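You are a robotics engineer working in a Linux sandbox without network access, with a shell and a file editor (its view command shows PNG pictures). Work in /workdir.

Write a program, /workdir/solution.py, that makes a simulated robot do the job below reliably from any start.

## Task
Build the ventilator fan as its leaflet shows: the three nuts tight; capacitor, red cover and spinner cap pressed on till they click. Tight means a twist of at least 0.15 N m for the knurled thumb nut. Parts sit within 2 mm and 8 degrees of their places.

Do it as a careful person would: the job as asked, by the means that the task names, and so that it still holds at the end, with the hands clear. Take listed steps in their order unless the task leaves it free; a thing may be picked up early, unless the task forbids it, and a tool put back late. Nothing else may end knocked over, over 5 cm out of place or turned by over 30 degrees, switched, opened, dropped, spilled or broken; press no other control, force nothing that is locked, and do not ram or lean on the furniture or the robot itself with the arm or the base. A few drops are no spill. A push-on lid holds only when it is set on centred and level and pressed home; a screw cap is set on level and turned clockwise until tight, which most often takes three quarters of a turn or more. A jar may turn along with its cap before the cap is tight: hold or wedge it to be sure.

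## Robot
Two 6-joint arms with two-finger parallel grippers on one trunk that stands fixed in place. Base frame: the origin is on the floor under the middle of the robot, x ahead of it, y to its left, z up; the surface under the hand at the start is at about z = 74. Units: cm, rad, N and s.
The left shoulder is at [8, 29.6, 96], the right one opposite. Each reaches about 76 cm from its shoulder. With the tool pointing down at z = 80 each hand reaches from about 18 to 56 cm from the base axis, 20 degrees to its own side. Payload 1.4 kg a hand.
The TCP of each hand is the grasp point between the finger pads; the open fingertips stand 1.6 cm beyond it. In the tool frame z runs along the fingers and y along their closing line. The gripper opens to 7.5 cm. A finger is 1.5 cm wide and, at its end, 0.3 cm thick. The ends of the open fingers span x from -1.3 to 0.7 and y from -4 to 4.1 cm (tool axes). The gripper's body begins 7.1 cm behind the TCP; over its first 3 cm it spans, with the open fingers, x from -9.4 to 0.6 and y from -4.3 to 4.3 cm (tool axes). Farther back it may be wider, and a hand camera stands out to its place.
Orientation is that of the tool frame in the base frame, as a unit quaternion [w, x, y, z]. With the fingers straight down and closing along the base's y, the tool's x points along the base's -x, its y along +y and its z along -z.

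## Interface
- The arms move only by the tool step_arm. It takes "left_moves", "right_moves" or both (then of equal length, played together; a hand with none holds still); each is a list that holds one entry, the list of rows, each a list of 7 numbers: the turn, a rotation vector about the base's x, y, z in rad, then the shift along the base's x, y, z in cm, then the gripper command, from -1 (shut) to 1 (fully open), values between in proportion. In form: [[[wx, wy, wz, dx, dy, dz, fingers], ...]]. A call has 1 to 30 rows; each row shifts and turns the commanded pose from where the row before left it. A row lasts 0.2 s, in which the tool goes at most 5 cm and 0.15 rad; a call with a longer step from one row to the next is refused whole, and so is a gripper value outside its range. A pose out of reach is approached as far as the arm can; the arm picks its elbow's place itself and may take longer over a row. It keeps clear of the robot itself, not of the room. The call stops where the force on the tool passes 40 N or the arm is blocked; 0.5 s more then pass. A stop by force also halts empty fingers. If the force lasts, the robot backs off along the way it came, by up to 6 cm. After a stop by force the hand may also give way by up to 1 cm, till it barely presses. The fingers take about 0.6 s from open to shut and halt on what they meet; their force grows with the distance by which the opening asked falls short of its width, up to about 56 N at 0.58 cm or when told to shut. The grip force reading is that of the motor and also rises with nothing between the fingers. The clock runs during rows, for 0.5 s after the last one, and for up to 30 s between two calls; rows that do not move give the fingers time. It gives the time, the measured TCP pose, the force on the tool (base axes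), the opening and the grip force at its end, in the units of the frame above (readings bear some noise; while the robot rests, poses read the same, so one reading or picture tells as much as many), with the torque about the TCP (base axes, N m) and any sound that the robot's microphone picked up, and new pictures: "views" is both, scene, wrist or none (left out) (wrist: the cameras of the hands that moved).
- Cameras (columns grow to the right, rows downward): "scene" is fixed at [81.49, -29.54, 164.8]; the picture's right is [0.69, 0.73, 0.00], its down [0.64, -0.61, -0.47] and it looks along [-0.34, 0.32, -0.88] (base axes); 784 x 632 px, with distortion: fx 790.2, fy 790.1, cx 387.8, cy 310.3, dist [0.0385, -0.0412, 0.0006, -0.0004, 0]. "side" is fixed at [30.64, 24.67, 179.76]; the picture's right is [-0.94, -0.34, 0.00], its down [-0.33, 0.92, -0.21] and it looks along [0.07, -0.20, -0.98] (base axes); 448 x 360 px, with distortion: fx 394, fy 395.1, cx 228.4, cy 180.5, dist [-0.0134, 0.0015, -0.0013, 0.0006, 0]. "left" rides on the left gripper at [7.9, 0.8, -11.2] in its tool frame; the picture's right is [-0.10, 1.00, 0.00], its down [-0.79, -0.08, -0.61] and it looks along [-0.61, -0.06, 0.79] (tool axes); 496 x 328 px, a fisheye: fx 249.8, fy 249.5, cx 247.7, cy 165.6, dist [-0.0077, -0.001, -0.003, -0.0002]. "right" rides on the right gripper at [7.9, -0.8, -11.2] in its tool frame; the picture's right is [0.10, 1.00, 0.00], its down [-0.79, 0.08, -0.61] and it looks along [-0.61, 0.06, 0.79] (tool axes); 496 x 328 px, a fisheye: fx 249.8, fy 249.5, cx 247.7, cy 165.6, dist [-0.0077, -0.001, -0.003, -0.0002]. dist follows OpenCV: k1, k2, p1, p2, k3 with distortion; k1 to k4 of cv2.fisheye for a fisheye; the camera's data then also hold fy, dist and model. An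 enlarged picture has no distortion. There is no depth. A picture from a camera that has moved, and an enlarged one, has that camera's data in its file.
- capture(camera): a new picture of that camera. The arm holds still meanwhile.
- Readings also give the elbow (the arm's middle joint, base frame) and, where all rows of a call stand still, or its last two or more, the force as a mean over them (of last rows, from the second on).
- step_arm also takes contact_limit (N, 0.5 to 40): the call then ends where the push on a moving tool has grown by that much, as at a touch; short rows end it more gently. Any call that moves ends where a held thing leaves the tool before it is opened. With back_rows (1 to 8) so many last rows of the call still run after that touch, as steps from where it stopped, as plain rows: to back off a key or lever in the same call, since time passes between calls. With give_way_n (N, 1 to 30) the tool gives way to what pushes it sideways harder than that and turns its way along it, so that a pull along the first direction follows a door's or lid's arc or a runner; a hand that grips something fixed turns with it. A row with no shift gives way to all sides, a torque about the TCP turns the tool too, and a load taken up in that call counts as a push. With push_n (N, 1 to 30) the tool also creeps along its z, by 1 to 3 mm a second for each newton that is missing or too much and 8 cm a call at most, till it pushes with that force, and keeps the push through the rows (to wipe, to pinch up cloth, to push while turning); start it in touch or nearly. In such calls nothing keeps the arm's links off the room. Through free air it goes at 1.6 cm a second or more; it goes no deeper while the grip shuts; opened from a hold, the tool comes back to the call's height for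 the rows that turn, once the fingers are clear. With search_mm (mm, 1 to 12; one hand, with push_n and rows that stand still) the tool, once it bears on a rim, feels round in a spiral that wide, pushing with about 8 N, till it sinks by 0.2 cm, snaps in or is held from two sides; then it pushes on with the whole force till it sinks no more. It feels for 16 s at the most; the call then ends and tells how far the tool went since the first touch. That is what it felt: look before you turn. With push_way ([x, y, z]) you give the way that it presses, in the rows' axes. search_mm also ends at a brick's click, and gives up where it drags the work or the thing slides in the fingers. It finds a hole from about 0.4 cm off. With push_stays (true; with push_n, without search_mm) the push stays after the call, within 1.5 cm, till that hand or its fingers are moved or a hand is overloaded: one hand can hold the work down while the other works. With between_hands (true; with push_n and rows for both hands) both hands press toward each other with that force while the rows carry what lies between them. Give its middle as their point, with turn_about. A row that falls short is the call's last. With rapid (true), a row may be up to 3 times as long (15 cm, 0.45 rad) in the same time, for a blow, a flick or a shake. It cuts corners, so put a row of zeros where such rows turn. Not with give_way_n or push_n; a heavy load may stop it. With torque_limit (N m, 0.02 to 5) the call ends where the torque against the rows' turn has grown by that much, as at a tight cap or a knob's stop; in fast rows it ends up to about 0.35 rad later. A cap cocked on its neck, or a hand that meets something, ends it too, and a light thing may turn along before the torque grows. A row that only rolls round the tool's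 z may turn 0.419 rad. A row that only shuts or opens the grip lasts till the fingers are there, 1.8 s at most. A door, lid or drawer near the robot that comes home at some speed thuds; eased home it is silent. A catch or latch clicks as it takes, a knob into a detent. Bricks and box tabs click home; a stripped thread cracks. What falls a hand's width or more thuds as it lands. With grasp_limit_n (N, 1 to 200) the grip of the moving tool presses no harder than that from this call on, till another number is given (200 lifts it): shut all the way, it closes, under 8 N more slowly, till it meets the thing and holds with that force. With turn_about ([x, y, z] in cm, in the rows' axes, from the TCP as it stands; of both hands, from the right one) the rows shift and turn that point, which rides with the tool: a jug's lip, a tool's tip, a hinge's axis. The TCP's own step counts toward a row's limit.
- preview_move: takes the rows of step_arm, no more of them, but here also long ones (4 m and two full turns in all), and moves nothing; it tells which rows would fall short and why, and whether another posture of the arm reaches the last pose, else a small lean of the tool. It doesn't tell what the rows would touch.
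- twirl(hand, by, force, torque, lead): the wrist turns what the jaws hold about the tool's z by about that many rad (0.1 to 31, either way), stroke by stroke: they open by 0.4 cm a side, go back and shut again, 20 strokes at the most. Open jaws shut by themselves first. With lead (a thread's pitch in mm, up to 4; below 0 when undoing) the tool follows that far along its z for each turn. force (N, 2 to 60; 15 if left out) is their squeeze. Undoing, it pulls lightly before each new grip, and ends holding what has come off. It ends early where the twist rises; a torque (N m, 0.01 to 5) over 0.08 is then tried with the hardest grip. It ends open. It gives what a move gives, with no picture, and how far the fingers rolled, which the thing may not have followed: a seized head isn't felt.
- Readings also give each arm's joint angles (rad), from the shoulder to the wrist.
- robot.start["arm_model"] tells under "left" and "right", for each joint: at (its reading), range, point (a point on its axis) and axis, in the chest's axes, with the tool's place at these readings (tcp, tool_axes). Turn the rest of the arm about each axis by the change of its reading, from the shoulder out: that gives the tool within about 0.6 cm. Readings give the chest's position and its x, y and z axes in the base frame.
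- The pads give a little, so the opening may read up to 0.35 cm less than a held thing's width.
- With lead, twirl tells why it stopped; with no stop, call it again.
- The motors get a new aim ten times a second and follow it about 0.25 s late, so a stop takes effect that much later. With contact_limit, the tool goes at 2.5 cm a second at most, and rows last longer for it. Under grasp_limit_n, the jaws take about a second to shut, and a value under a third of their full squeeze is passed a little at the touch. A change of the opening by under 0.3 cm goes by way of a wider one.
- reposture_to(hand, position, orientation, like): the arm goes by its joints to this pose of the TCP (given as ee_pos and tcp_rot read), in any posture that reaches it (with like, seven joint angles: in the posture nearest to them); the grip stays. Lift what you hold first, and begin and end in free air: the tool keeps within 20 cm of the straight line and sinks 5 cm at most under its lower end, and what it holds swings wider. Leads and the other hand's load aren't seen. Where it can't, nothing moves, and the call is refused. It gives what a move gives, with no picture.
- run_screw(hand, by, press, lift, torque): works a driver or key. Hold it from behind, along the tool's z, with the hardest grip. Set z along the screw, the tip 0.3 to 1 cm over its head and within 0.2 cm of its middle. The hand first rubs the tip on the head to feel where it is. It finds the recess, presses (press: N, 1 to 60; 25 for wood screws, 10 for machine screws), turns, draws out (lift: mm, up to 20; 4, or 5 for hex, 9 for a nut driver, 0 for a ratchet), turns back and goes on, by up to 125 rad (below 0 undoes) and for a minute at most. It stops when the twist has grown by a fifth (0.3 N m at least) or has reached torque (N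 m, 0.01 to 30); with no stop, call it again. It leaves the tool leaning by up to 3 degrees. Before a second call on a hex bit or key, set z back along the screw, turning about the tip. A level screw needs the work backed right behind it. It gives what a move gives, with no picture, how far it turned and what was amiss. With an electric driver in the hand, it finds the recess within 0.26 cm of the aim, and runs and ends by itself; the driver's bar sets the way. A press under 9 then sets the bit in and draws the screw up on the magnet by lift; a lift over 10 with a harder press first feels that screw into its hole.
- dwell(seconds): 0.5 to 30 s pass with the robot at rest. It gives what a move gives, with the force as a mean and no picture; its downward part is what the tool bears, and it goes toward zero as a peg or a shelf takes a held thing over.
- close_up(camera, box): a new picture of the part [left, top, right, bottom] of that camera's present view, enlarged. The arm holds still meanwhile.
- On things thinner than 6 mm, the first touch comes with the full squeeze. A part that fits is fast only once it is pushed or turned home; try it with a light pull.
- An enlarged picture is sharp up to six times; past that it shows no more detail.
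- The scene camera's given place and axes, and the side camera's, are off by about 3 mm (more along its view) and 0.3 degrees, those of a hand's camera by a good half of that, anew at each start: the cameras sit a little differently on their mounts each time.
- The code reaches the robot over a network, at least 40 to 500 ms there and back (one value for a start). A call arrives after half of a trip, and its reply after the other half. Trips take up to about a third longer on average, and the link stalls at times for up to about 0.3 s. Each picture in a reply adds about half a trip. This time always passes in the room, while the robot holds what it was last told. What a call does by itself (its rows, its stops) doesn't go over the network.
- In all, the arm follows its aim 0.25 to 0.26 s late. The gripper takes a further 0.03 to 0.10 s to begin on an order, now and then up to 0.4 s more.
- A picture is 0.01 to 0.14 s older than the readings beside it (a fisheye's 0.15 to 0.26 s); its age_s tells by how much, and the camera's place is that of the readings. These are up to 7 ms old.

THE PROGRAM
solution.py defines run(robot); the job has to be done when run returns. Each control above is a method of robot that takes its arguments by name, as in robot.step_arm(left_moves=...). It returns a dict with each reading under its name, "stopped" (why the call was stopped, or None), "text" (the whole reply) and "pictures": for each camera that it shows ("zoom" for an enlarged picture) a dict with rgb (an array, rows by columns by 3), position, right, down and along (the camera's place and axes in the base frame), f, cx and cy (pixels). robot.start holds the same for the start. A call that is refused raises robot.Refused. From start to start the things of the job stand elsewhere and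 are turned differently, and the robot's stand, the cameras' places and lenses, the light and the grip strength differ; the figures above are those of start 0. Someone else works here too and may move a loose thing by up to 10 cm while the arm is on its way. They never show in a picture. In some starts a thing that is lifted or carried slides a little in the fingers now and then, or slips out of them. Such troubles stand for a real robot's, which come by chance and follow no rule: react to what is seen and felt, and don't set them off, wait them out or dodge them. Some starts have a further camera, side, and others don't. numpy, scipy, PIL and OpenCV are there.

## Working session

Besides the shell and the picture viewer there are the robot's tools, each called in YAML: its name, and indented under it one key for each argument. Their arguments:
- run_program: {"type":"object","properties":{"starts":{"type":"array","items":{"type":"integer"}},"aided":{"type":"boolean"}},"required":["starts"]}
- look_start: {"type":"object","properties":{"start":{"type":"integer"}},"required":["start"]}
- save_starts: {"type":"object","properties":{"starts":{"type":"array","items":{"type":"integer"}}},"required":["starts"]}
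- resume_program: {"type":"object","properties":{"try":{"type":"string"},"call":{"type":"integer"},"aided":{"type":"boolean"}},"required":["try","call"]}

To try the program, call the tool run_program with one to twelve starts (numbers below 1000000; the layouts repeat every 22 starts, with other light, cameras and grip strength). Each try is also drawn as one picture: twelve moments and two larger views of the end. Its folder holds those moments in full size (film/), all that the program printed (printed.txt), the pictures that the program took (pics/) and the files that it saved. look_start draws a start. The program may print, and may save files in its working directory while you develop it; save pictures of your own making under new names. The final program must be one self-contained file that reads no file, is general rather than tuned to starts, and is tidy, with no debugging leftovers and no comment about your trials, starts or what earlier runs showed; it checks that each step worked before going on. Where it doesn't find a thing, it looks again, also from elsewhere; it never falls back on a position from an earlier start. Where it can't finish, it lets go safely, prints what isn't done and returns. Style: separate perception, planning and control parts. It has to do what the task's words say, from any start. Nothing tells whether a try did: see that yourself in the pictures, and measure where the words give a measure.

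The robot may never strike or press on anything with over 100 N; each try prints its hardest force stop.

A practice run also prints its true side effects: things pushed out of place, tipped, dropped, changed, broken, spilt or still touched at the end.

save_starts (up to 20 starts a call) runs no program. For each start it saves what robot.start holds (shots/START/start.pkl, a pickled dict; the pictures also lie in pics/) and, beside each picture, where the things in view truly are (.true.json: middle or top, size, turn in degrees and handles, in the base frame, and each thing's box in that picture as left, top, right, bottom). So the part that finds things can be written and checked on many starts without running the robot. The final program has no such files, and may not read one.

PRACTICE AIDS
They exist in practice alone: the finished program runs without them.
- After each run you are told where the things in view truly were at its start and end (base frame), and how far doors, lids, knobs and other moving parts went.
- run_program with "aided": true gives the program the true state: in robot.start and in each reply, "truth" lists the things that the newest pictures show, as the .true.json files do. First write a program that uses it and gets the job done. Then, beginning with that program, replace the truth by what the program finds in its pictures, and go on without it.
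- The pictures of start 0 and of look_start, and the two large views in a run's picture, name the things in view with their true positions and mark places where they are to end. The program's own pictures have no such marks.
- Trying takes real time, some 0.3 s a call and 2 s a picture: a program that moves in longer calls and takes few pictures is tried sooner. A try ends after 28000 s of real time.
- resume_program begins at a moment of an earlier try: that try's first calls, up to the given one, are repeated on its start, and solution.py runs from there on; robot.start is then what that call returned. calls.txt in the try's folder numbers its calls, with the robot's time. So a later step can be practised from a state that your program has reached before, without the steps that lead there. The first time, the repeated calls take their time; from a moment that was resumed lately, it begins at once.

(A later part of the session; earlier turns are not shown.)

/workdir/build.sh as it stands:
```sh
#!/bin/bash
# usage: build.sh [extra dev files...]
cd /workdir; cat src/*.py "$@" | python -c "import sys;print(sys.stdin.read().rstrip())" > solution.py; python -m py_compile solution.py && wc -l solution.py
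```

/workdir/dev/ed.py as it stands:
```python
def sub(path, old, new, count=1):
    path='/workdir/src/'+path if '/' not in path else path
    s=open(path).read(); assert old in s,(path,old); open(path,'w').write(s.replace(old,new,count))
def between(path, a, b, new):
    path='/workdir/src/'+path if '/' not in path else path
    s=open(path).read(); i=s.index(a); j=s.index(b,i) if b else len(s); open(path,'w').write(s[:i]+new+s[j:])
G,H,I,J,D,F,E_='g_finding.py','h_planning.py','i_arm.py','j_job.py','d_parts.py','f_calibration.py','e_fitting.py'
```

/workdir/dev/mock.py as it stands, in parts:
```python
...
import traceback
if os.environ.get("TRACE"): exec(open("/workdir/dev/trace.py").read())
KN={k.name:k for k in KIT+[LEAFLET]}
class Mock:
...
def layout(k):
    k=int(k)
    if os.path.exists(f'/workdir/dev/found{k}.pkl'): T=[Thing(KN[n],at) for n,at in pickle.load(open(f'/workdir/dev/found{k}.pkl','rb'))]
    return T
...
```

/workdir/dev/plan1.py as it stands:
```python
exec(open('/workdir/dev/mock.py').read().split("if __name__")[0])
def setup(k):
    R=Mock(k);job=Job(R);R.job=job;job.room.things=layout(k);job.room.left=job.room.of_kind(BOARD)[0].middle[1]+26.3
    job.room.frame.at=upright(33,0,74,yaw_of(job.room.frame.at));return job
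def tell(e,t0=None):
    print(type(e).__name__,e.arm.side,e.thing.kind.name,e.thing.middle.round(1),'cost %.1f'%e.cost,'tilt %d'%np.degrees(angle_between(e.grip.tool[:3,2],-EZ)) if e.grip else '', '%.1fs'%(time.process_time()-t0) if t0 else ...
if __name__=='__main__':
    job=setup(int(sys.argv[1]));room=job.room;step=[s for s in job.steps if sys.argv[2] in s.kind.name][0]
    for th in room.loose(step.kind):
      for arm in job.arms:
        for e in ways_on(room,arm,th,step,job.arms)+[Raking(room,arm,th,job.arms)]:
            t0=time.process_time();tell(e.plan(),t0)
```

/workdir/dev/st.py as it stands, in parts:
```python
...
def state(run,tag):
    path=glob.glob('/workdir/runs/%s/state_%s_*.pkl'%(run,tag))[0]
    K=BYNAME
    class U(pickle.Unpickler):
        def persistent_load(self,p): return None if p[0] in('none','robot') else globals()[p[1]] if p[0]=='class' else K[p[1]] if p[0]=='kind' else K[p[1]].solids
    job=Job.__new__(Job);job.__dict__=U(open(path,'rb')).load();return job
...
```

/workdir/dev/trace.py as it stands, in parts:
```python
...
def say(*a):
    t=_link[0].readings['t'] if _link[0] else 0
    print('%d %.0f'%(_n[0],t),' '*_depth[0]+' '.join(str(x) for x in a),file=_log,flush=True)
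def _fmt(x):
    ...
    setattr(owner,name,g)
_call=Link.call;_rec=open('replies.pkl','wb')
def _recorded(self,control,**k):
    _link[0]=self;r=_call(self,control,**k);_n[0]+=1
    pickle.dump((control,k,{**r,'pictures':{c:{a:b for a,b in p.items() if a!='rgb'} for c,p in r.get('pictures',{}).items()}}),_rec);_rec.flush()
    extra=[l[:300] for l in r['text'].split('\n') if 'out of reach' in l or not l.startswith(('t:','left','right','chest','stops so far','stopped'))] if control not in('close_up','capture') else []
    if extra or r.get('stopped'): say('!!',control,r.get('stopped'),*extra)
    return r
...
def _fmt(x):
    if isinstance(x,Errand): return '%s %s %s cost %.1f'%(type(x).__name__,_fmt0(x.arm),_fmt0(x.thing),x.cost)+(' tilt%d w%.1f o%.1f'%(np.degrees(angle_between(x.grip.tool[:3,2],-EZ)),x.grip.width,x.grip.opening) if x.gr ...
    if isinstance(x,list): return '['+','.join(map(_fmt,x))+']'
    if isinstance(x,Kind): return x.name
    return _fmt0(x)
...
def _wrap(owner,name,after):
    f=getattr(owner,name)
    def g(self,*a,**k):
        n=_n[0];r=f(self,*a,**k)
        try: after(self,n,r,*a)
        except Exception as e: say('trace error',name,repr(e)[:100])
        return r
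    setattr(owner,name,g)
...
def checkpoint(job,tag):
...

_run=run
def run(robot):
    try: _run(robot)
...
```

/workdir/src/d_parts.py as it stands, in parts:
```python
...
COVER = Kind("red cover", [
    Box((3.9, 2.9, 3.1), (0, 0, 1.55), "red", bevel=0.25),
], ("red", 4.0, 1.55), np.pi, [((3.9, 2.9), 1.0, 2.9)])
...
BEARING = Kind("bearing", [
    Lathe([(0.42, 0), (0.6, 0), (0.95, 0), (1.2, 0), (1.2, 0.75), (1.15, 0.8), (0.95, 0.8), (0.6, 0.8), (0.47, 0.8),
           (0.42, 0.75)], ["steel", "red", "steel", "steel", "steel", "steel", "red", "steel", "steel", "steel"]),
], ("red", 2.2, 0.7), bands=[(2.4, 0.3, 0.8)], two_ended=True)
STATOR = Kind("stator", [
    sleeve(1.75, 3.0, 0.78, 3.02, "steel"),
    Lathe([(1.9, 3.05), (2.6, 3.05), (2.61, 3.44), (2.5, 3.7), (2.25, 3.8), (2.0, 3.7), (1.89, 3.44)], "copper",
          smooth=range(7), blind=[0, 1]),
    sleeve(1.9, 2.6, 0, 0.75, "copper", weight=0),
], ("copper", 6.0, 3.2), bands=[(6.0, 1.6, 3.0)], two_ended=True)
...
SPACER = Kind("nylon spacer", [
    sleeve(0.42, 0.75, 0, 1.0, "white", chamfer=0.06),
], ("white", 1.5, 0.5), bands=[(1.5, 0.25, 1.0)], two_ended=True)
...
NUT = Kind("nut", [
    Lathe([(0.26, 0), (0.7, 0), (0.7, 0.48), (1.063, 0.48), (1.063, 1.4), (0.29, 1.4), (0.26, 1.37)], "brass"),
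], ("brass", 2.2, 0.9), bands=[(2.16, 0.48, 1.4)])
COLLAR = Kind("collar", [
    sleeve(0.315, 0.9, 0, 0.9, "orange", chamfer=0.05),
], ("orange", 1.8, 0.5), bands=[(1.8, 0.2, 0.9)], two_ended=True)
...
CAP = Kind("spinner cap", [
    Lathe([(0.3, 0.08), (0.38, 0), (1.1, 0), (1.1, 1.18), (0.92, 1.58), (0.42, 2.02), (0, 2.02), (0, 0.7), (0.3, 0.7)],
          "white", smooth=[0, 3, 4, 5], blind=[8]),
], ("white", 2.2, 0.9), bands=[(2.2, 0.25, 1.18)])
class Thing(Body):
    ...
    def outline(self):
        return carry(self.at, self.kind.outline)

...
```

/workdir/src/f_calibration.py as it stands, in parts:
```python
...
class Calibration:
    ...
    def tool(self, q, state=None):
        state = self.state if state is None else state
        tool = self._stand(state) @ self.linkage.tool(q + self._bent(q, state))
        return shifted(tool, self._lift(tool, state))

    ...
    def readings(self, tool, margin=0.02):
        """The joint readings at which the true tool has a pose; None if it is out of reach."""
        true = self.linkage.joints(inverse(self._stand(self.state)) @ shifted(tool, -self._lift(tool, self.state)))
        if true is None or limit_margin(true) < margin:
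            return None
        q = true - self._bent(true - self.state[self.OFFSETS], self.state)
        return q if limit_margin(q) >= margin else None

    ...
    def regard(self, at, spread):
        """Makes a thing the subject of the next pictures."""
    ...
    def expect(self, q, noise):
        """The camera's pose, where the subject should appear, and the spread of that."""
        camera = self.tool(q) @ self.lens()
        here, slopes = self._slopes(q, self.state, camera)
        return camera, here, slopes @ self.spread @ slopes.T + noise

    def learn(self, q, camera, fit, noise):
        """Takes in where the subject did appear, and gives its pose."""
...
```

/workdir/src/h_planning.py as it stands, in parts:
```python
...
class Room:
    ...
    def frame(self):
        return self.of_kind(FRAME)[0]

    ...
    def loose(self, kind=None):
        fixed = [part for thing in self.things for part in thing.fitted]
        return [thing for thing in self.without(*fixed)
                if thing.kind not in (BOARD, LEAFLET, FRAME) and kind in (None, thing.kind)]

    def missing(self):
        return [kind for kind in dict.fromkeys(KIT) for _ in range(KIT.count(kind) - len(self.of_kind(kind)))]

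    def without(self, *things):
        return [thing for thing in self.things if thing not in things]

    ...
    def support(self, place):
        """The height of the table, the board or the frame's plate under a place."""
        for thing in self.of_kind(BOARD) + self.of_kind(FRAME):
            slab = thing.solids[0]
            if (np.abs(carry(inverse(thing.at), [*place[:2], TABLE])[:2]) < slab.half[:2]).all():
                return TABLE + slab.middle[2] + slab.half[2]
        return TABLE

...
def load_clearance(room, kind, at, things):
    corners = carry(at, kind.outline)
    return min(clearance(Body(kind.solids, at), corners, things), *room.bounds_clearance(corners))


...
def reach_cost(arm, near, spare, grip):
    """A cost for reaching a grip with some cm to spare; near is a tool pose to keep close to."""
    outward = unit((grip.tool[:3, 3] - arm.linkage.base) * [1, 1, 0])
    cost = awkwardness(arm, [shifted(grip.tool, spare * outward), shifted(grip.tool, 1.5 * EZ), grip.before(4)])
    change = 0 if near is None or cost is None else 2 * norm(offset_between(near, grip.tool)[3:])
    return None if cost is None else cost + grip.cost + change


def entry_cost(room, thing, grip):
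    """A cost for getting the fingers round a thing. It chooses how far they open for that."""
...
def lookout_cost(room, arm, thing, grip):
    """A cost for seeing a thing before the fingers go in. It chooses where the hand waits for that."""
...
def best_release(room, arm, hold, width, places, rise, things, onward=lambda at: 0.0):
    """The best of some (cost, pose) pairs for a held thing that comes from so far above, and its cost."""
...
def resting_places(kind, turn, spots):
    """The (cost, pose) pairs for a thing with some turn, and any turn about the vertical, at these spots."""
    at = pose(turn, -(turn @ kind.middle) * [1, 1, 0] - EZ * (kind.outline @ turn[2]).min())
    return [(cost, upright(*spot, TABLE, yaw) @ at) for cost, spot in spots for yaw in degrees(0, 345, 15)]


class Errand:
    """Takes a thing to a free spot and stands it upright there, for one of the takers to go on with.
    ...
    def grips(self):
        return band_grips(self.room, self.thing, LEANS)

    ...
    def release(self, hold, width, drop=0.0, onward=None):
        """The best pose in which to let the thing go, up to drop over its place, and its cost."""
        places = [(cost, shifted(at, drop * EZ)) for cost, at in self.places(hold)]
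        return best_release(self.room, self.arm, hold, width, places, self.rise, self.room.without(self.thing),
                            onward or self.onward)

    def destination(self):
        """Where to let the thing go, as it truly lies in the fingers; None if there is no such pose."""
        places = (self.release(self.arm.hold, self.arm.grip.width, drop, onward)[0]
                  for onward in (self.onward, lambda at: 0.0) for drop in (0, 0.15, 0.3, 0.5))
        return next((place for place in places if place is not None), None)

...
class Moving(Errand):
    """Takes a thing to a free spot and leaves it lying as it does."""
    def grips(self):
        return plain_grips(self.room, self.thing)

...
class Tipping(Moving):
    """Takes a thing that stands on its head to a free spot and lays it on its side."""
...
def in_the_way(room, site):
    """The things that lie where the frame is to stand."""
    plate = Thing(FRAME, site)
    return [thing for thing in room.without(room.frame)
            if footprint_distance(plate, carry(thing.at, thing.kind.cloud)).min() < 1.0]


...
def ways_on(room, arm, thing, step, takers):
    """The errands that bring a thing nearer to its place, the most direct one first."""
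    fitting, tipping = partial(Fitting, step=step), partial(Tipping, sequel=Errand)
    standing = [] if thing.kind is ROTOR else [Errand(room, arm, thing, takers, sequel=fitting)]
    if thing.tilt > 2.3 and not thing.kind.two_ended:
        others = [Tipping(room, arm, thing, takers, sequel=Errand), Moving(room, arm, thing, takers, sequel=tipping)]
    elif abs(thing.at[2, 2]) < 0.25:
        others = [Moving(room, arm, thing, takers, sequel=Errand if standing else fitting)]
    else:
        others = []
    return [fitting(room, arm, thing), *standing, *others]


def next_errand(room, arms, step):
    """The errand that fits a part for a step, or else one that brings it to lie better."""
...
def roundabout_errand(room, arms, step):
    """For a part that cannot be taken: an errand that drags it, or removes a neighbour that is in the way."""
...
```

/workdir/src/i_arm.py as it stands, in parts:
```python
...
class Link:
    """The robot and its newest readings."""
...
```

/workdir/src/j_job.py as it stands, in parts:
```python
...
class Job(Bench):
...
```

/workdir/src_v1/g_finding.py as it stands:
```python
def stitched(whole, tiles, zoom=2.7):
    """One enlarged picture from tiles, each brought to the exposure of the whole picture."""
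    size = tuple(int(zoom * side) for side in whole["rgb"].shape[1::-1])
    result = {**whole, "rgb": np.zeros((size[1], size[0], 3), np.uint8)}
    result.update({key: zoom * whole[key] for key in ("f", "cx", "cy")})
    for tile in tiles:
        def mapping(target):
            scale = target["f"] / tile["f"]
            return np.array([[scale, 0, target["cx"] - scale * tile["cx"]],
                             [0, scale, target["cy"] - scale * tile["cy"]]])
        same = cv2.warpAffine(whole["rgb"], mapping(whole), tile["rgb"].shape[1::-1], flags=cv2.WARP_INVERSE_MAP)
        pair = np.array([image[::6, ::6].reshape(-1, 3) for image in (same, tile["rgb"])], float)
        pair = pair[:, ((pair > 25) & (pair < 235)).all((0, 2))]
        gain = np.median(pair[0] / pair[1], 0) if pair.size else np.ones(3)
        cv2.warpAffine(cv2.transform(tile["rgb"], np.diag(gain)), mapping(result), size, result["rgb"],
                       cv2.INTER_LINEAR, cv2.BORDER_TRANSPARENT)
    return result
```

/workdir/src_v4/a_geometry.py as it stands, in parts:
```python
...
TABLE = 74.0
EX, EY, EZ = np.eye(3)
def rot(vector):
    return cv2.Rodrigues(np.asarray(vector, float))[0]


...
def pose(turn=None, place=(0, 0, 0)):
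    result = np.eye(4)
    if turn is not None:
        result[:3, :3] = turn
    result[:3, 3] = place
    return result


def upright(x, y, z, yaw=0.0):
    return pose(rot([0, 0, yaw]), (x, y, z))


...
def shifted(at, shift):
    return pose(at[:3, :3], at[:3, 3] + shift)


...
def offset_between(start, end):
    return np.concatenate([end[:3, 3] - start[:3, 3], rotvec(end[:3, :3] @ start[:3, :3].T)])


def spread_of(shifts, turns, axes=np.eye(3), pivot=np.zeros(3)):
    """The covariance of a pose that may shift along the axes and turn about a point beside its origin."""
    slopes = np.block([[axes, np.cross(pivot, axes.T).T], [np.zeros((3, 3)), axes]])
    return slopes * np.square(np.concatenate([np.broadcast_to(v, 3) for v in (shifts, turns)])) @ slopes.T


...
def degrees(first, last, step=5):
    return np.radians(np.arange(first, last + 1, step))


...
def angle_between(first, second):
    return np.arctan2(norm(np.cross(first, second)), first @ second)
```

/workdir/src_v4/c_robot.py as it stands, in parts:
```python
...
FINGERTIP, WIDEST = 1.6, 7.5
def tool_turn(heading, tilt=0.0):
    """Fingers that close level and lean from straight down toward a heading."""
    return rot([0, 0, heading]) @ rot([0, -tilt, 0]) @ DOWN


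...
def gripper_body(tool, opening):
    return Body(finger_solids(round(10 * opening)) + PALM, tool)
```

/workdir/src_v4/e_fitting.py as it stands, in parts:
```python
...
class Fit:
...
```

```bash
cd /workdir; export OPENBLAS_NUM_THREADS=1; (timeout 100 python dev/plan1.py 10 fuse > /tmp/a0.txt 2>&1 & timeout 200 python dev/mock.py 12 14 16 18 > /tmp/a1.txt 2>&1; wait); cat /tmp/a0.txt /tmp/a1.txt | cut -c1-420
```

```text
Fitting left fuse carrier [55.2 33.2 75.1] cost inf  0.0s
Errand left fuse carrier [55.2 33.2 75.1] cost inf  0.0s
Tipping left fuse carrier [55.2 33.2 75.1] cost inf  0.9s
12 t1218 calls 533 pics 184 cpu 38  UP:staR SITE:fraL14[35.  0.] MOVE:capL39(3.7) UP:capR54 capR UP:carL44 carL covR tubL tubL tubL beaL staR rotL spaL beaL shiR nutR [41] nutL [45] nutL [41] UP:colL24 colL UP:proR55 proR capL 
14 t1177 calls 504 pics 175 cpu 37  SITE:fraR[33. -4.] capL UP:carL49 carL covR tubL tubL UP:tubL45 tubL UP:beaL19 beaL staR rotL spaR shiR nutL [41] UP:nutL40 nutL [44] RAKE:nutL29[-4.  1. -0.] nutL [41] colL UP:proR30 proR capR 
16 t1155 calls 499 pics 171 cpu 31  UP:shiR SITE:fraR15[33. -4.] capL carL covR tubL tubL UP:tubL25 tubL beaR staR rotL UP:spaL44 spaL UP:beaL50(4.1) beaL shiR nutL [41] nutL [44] nutL [41] UP:proR30 proR capL 
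18 t1202 calls 524 pics 183 cpu 31  SITE:fraR10[33. -4.] UP:capR25 capR carL UP:covR40 covR UP:tubR34 tubR UP:tubR54 tubR beaL staR rotL spaR beaR shiR nutL [41] nutL [41] UP:nutL20 nutL [43] UP:colL30 colL UP:proR45 proR capL ['LIMIT tube [ 0.41  1.12  1.02  1.55  1.78 -0.31]']
```

```bash
cd /workdir; export OPENBLAS_NUM_THREADS=1; python - <<'E'
exec(open('dev/ed.py').read())
sub(H,"fitting, tipping = partial(Fitting, step=step), partial(Tipping, sequel=Errand)","fitting = partial(Fitting, step=step)")
sub(H,"[Tipping(room, arm, thing, takers, sequel=Errand), Moving(room, arm, thing, takers, sequel=tipping)]","[Tipping(room, arm, thing, takers), Moving(room, arm, thing, takers, sequel=Tipping)]")
E
cat > dev/mock2.py <<'E'
# one part put into an awkward attitude; plans until it is fitted
exec(open('/workdir/dev/plan1.py').read().split("if __name__")[0])
def chain(k,name,tilt,xy,yaw):
    job=setup(k);room=job.room;step=[s for s in job.steps if name in s.kind.name][0];ths=room.loose(step.kind)
    room.things=room.without(*ths[1:],*in_the_way(room,room.frame.at));th=ths[0]
    if th not in room.things: room.things.append(th)
    turn=rot(yaw*EZ)@rot(np.radians(tilt)*EX)
    th.at=resting_places(th.kind,turn,[(0,xy)])[0][1];th.at=shifted(th.at,(room.support(th.middle)-TABLE)*EZ)
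    if load_clearance(room,th.kind,shifted(th.at,.3*EZ),room.without(th))<.05: return
    log=[];t0=time.process_time()
    for _ in range(7):
        e=next_errand(room,job.arms,step) or roundabout_errand(room,job.arms,step)
        if not e: log.append('NONE');break
        log.append('%s%s%s%d'%(type(e).__name__[:3],'' if e.thing is th else ':'+e.thing.kind.name[:4],e.arm.side[0].upper(),np.degrees(angle_between(e.grip.tool[:3,2],-EZ))))
        if isinstance(e,Fitting): break
        if isinstance(e,Raking): e.thing.at=shifted(e.thing.at,e.grip.stroke)
        else: e.arm.hold,e.arm.grip=e.grip.hold,e.grip;e.thing.at=e.destination()
    print(k,name,tilt,np.round(xy),'%.0fs'%(time.process_time()-t0),*log,flush=True)
if __name__=='__main__':
    rng=np.random.default_rng(int(sys.argv[1]))
    for spec in sys.argv[2:]:
        name,tilt=spec.split(':')
        for _ in range(3): chain(int(rng.choice([0,5,7,8,9])),name,int(tilt),rng.uniform([28,-35],[64,38]),rng.uniform(0,6.28))
E
(timeout 280 python dev/mock2.py 1 fuse:180 capacitor:180 spinner:180 nut:180 cover:180 cover:90 spinner:90 > /tmp/a0.txt 2>&1 & timeout 280 python dev/mock2.py 2 nut:90 spacer:90 collar:90 bearing:90 stator:90 shield:180 rotor:90 propeller:180 > /tmp/a1.txt 2>&1; wait); cat /tmp/a0.txt /tmp/a1.txt | cut -c1-220
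```

```text
Traceback (most recent call last):
  File "/workdir/dev/mock2.py", line 2, in <module>
    exec(open('/workdir/dev/plan1.py').read().split("if __name__")[0])
    ~~~~^^^^^^^^^^^^^^^^^^^^^^^^^^^^^^^^^^^^^^^^^^^^^^^^^^^^^^^^^^^^^^
  File "<string>", line 1
    exec(open('/workdir/dev/mock.py').read().split("
                                                   ^
SyntaxError: unterminated string literal (detected at line 1)
Traceback (most recent call last):
  File "/workdir/dev/mock2.py", line 2, in <module>
    exec(open('/workdir/dev/plan1.py').read().split("if __name__")[0])
    ~~~~^^^^^^^^^^^^^^^^^^^^^^^^^^^^^^^^^^^^^^^^^^^^^^^^^^^^^^^^^^^^^^
  File "<string>", line 1
    exec(open('/workdir/dev/mock.py').read().split("
                                                   ^
SyntaxError: unterminated string literal (detected at line 1)
```

```bash
cd /workdir; export OPENBLAS_NUM_THREADS=1; sed -i "2s/.*/exec(open('\/workdir\/dev\/plan1.py').read().rsplit('if __name__',1)[0])/" dev/mock2.py
(timeout 280 python dev/mock2.py 1 fuse:180 capacitor:180 spinner:180 nut:180 cover:180 cover:90 spinner:90 > /tmp/a0.txt 2>&1 & timeout 280 python dev/mock2.py 2 nut:90 spacer:90 collar:90 bearing:90 stator:90 shield:180 rotor:90 propeller:180 > /tmp/a1.txt 2>&1; wait); cat /tmp/a0.txt /tmp/a1.txt | cut -c1-220
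```

```text
7 fuse 180 [ 62. -24.] 1s TipR55 ErrR55 FitR0
5 fuse 180 [ 48. -33.] 2s TipR35 MovR0 ErrR35 FitR0
7 capacitor 180 [ 47. -11.] 14s TipR55 MovR0 ErrR54 FitR0
0 capacitor 180 [ 44. -25.] 9s TipR55 MovR0 ErrR55 FitR0
5 capacitor 180 [ 35. -16.] 15s TipR35 MovR0 ErrR35 FitR0
0 spinner 180 [45. 37.] 96s MovL0 TipL34 MovL0 ErrL35 FitR0
5 spinner 180 [54.  5.] 36s TipR35 MovR0 ErrR35 FitR0
8 spinner 180 [63.  3.] 60s MovR45 TipR34 MovR0 ErrR35 FitR0
0 nut 180 [50. 22.] 24s TipR55 MovR0 ErrR55 FitR0
9 nut 90 [39. 24.] 0s ErrL35 FitL0
5 nut 90 [50. 18.] 8s MovL0 ErrL35 FitL0
9 nut 90 [38. 13.] 0s ErrL55 FitL0
```

```bash
cd /workdir; export OPENBLAS_NUM_THREADS=1; cat > /tmp/s.py <<'E'
exec(open('/workdir/dev/plan1.py').read().rsplit('if __name__',1)[0])
import collections
job=setup(0);room=job.room;arm=job.arms[0]
for K in (SPACER,COLLAR,BEARING,CAP,NUT,COVER,STATOR):
    th=room.loose(K)[0];room.things=[room.frame,th]
    th.at=resting_places(K,rot(np.pi/2*EZ)@rot(np.pi/2*EX),[(0,(46,30))])[0][1]
    e=Errand(room,arm,th);c=collections.Counter();t0=time.time();L=[]
    for g in e.grips():
        low=gripper_body(g.hold,g.width+.6).outline()[:,2].min()
        r='reach' if reach_cost(arm,None,0,g) is None else 'entry' if entry_cost(room,th,g) is None else 'look' if lookout_cost(room,arm,th,g) is None else 'release' if e.release(g.hold,g.width)[0] is None else 'ok'
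        c[r]+=1
        if r in('release','ok'): L.append('%s lean%d low%.2f'%(r,np.degrees(angle_between(g.hold[:3,2],-EZ)),low))
    print(K.name,dict(c),L,'%.1fs'%(time.time()-t0))
    room.things=layout(0);room.frame.at=upright(33,0,74,0)
E
timeout 250 python /tmp/s.py
```

```text
nylon spacer {'reach': 11, 'release': 1} ['release lean35 low-0.13'] 0.1s
collar {'reach': 11, 'release': 1} ['release lean35 low-0.23'] 0.1s
bearing {'reach': 11, 'release': 1} ['release lean35 low-0.33'] 0.1s
spinner cap {'reach': 6} [] 0.0s
nut {'reach': 6} [] 0.0s
red cover {'reach': 7} [] 0.0s
stator {'reach': 11, 'ok': 1} ['ok lean35 low1.45'] 0.1s
```

```bash
cd /workdir; export OPENBLAS_NUM_THREADS=1; python - <<'E'
exec(open('dev/ed.py').read())
between(H,'        """The best pose in which to let the thing go, up to drop','        return best_release(self.room, self.arm, hold, width, places','''        """The best pose in which to let the thing go, and its cost.

        That is over its place by drop or, where the fingertips reach past its underside, by as much as they need.
        """
        tips = hold @ np.array([(x, y * (width / 2 + 0.55), FINGERTIP, 1) for x in (-0.55, 0.6) for y in (-1, 1)]).T
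        places = [(cost, at, max(drop, TABLE + 0.08 - (at[2] @ tips).min())) for cost, at in self.places(hold)]
        places = [(cost + 4 * gap, shifted(at, gap * EZ)) for cost, at, gap in places if gap < 0.7]
''')
E
(timeout 200 python dev/mock2.py 1 cover:90 spinner:90 cover:180  > /tmp/a0.txt 2>&1 & timeout 200 python dev/mock2.py 2 spacer:90 collar:90 bearing:90 stator:90 rotor:90 shield:180 propeller:180 > /tmp/a1.txt 2>&1; wait); cat /tmp/a0.txt /tmp/a1.txt | cut -c1-220
```

```text
7 cover 90 [ 62. -24.] 0s ErrR55 FitR0
7 spinner 90 [ 47. -11.] 1s ErrR55 FitR0
0 spinner 90 [ 44. -25.] 1s MovR10 ErrR35 FitR0
5 spinner 90 [ 35. -16.] 0s ErrL35 FitL0
0 cover 180 [45. 37.] 9s TipL49 MovR35 ErrR35 FitR0
5 cover 180 [54.  5.] 3s TipR54 MovR0 ErrR55 FitR0
9 spacer 90 [39. 24.] 1s ErrL35 FitL0
5 spacer 90 [50. 18.] 1s ErrL55 FitL0
9 spacer 90 [38. 13.] 2s ErrL55 FitL0
9 collar 90 [51. 36.] 1s MovL10 ErrL55 FitL0
7 collar 90 [ 42. -21.] 2s MovR0 ErrR55 FitR0
7 bearing 90 [60. 22.] 4s ErrL55 FitL0
8 bearing 90 [ 32. -20.] 4s ErrR35 FitR0
0 stator 90 [52. 27.] 1s ErrL55 FitL0
0 rotor 90 [46. 16.] 11s MovR25 FitR35
9 rotor 90 [ 47. -19.] 1s MovR0 FitR35
7 rotor 90 [53. -2.] 0s FitR55
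```

```bash
cd /workdir; export OPENBLAS_NUM_THREADS=1; python - <<'E'
exec(open('dev/ed.py').read())
sub('/workdir/dev/trace.py',"    if extra or r.get('stopped')","    if r.get('t',0)>LIMIT[0]: raise RuntimeError('time cap')\n    if extra or r.get('stopped')")
sub('/workdir/dev/trace.py',"_call=Link.call;","LIMIT=[1900];_call=Link.call;")
sub('/workdir/dev/trace.py',"_run=run\n","""_wrap(Job,'prepare',lambda s,n,r:(say('ROOM',*[_fmt(t) for t in s.room.things],'missing',_fmt(s.room.missing())),checkpoint(s,'p')))
_wrap(Job,'site_frame',lambda s,n,r:checkpoint(s,'f'))
_rec0=Job.recover
def _rec1(s,sb): checkpoint(s,'r');return _rec0(s,sb)
Job.recover=_rec1
_run=run
""")
E
./build.sh dev/trace.py; python - <<'E'
exec(open('/workdir/dev/mock.py').read().split("if __name__")[0])
R=Mock(0);job=Job(R);c=job.arms[0].calibration;q=job.arms[0].q
c.state[c.FAR]=.5;at=upright(60,30,74);c.regard(at,spread_of(.3,.01));print(c.state[c.FAR],c.spread[c.FAR,c.FAR]**.5)
t=pose(tool_turn(0,.8),(70,30,76));q=c.readings(t);print(offset_between(c.tool(q),t))
cam,here,sp=c.expect(q,spread_of(.02,.01));print(c.learn(q,cam,Fit(here,1,1,spread_of(.02,.01)),spread_of(.02,.01))[:3,3])
E
```

```text
2852 solution.py
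0.475 0.3502231431530475
[ 0.01  0.    0.02  0.   -0.   -0.  ]
[60. 30. 74.]
```

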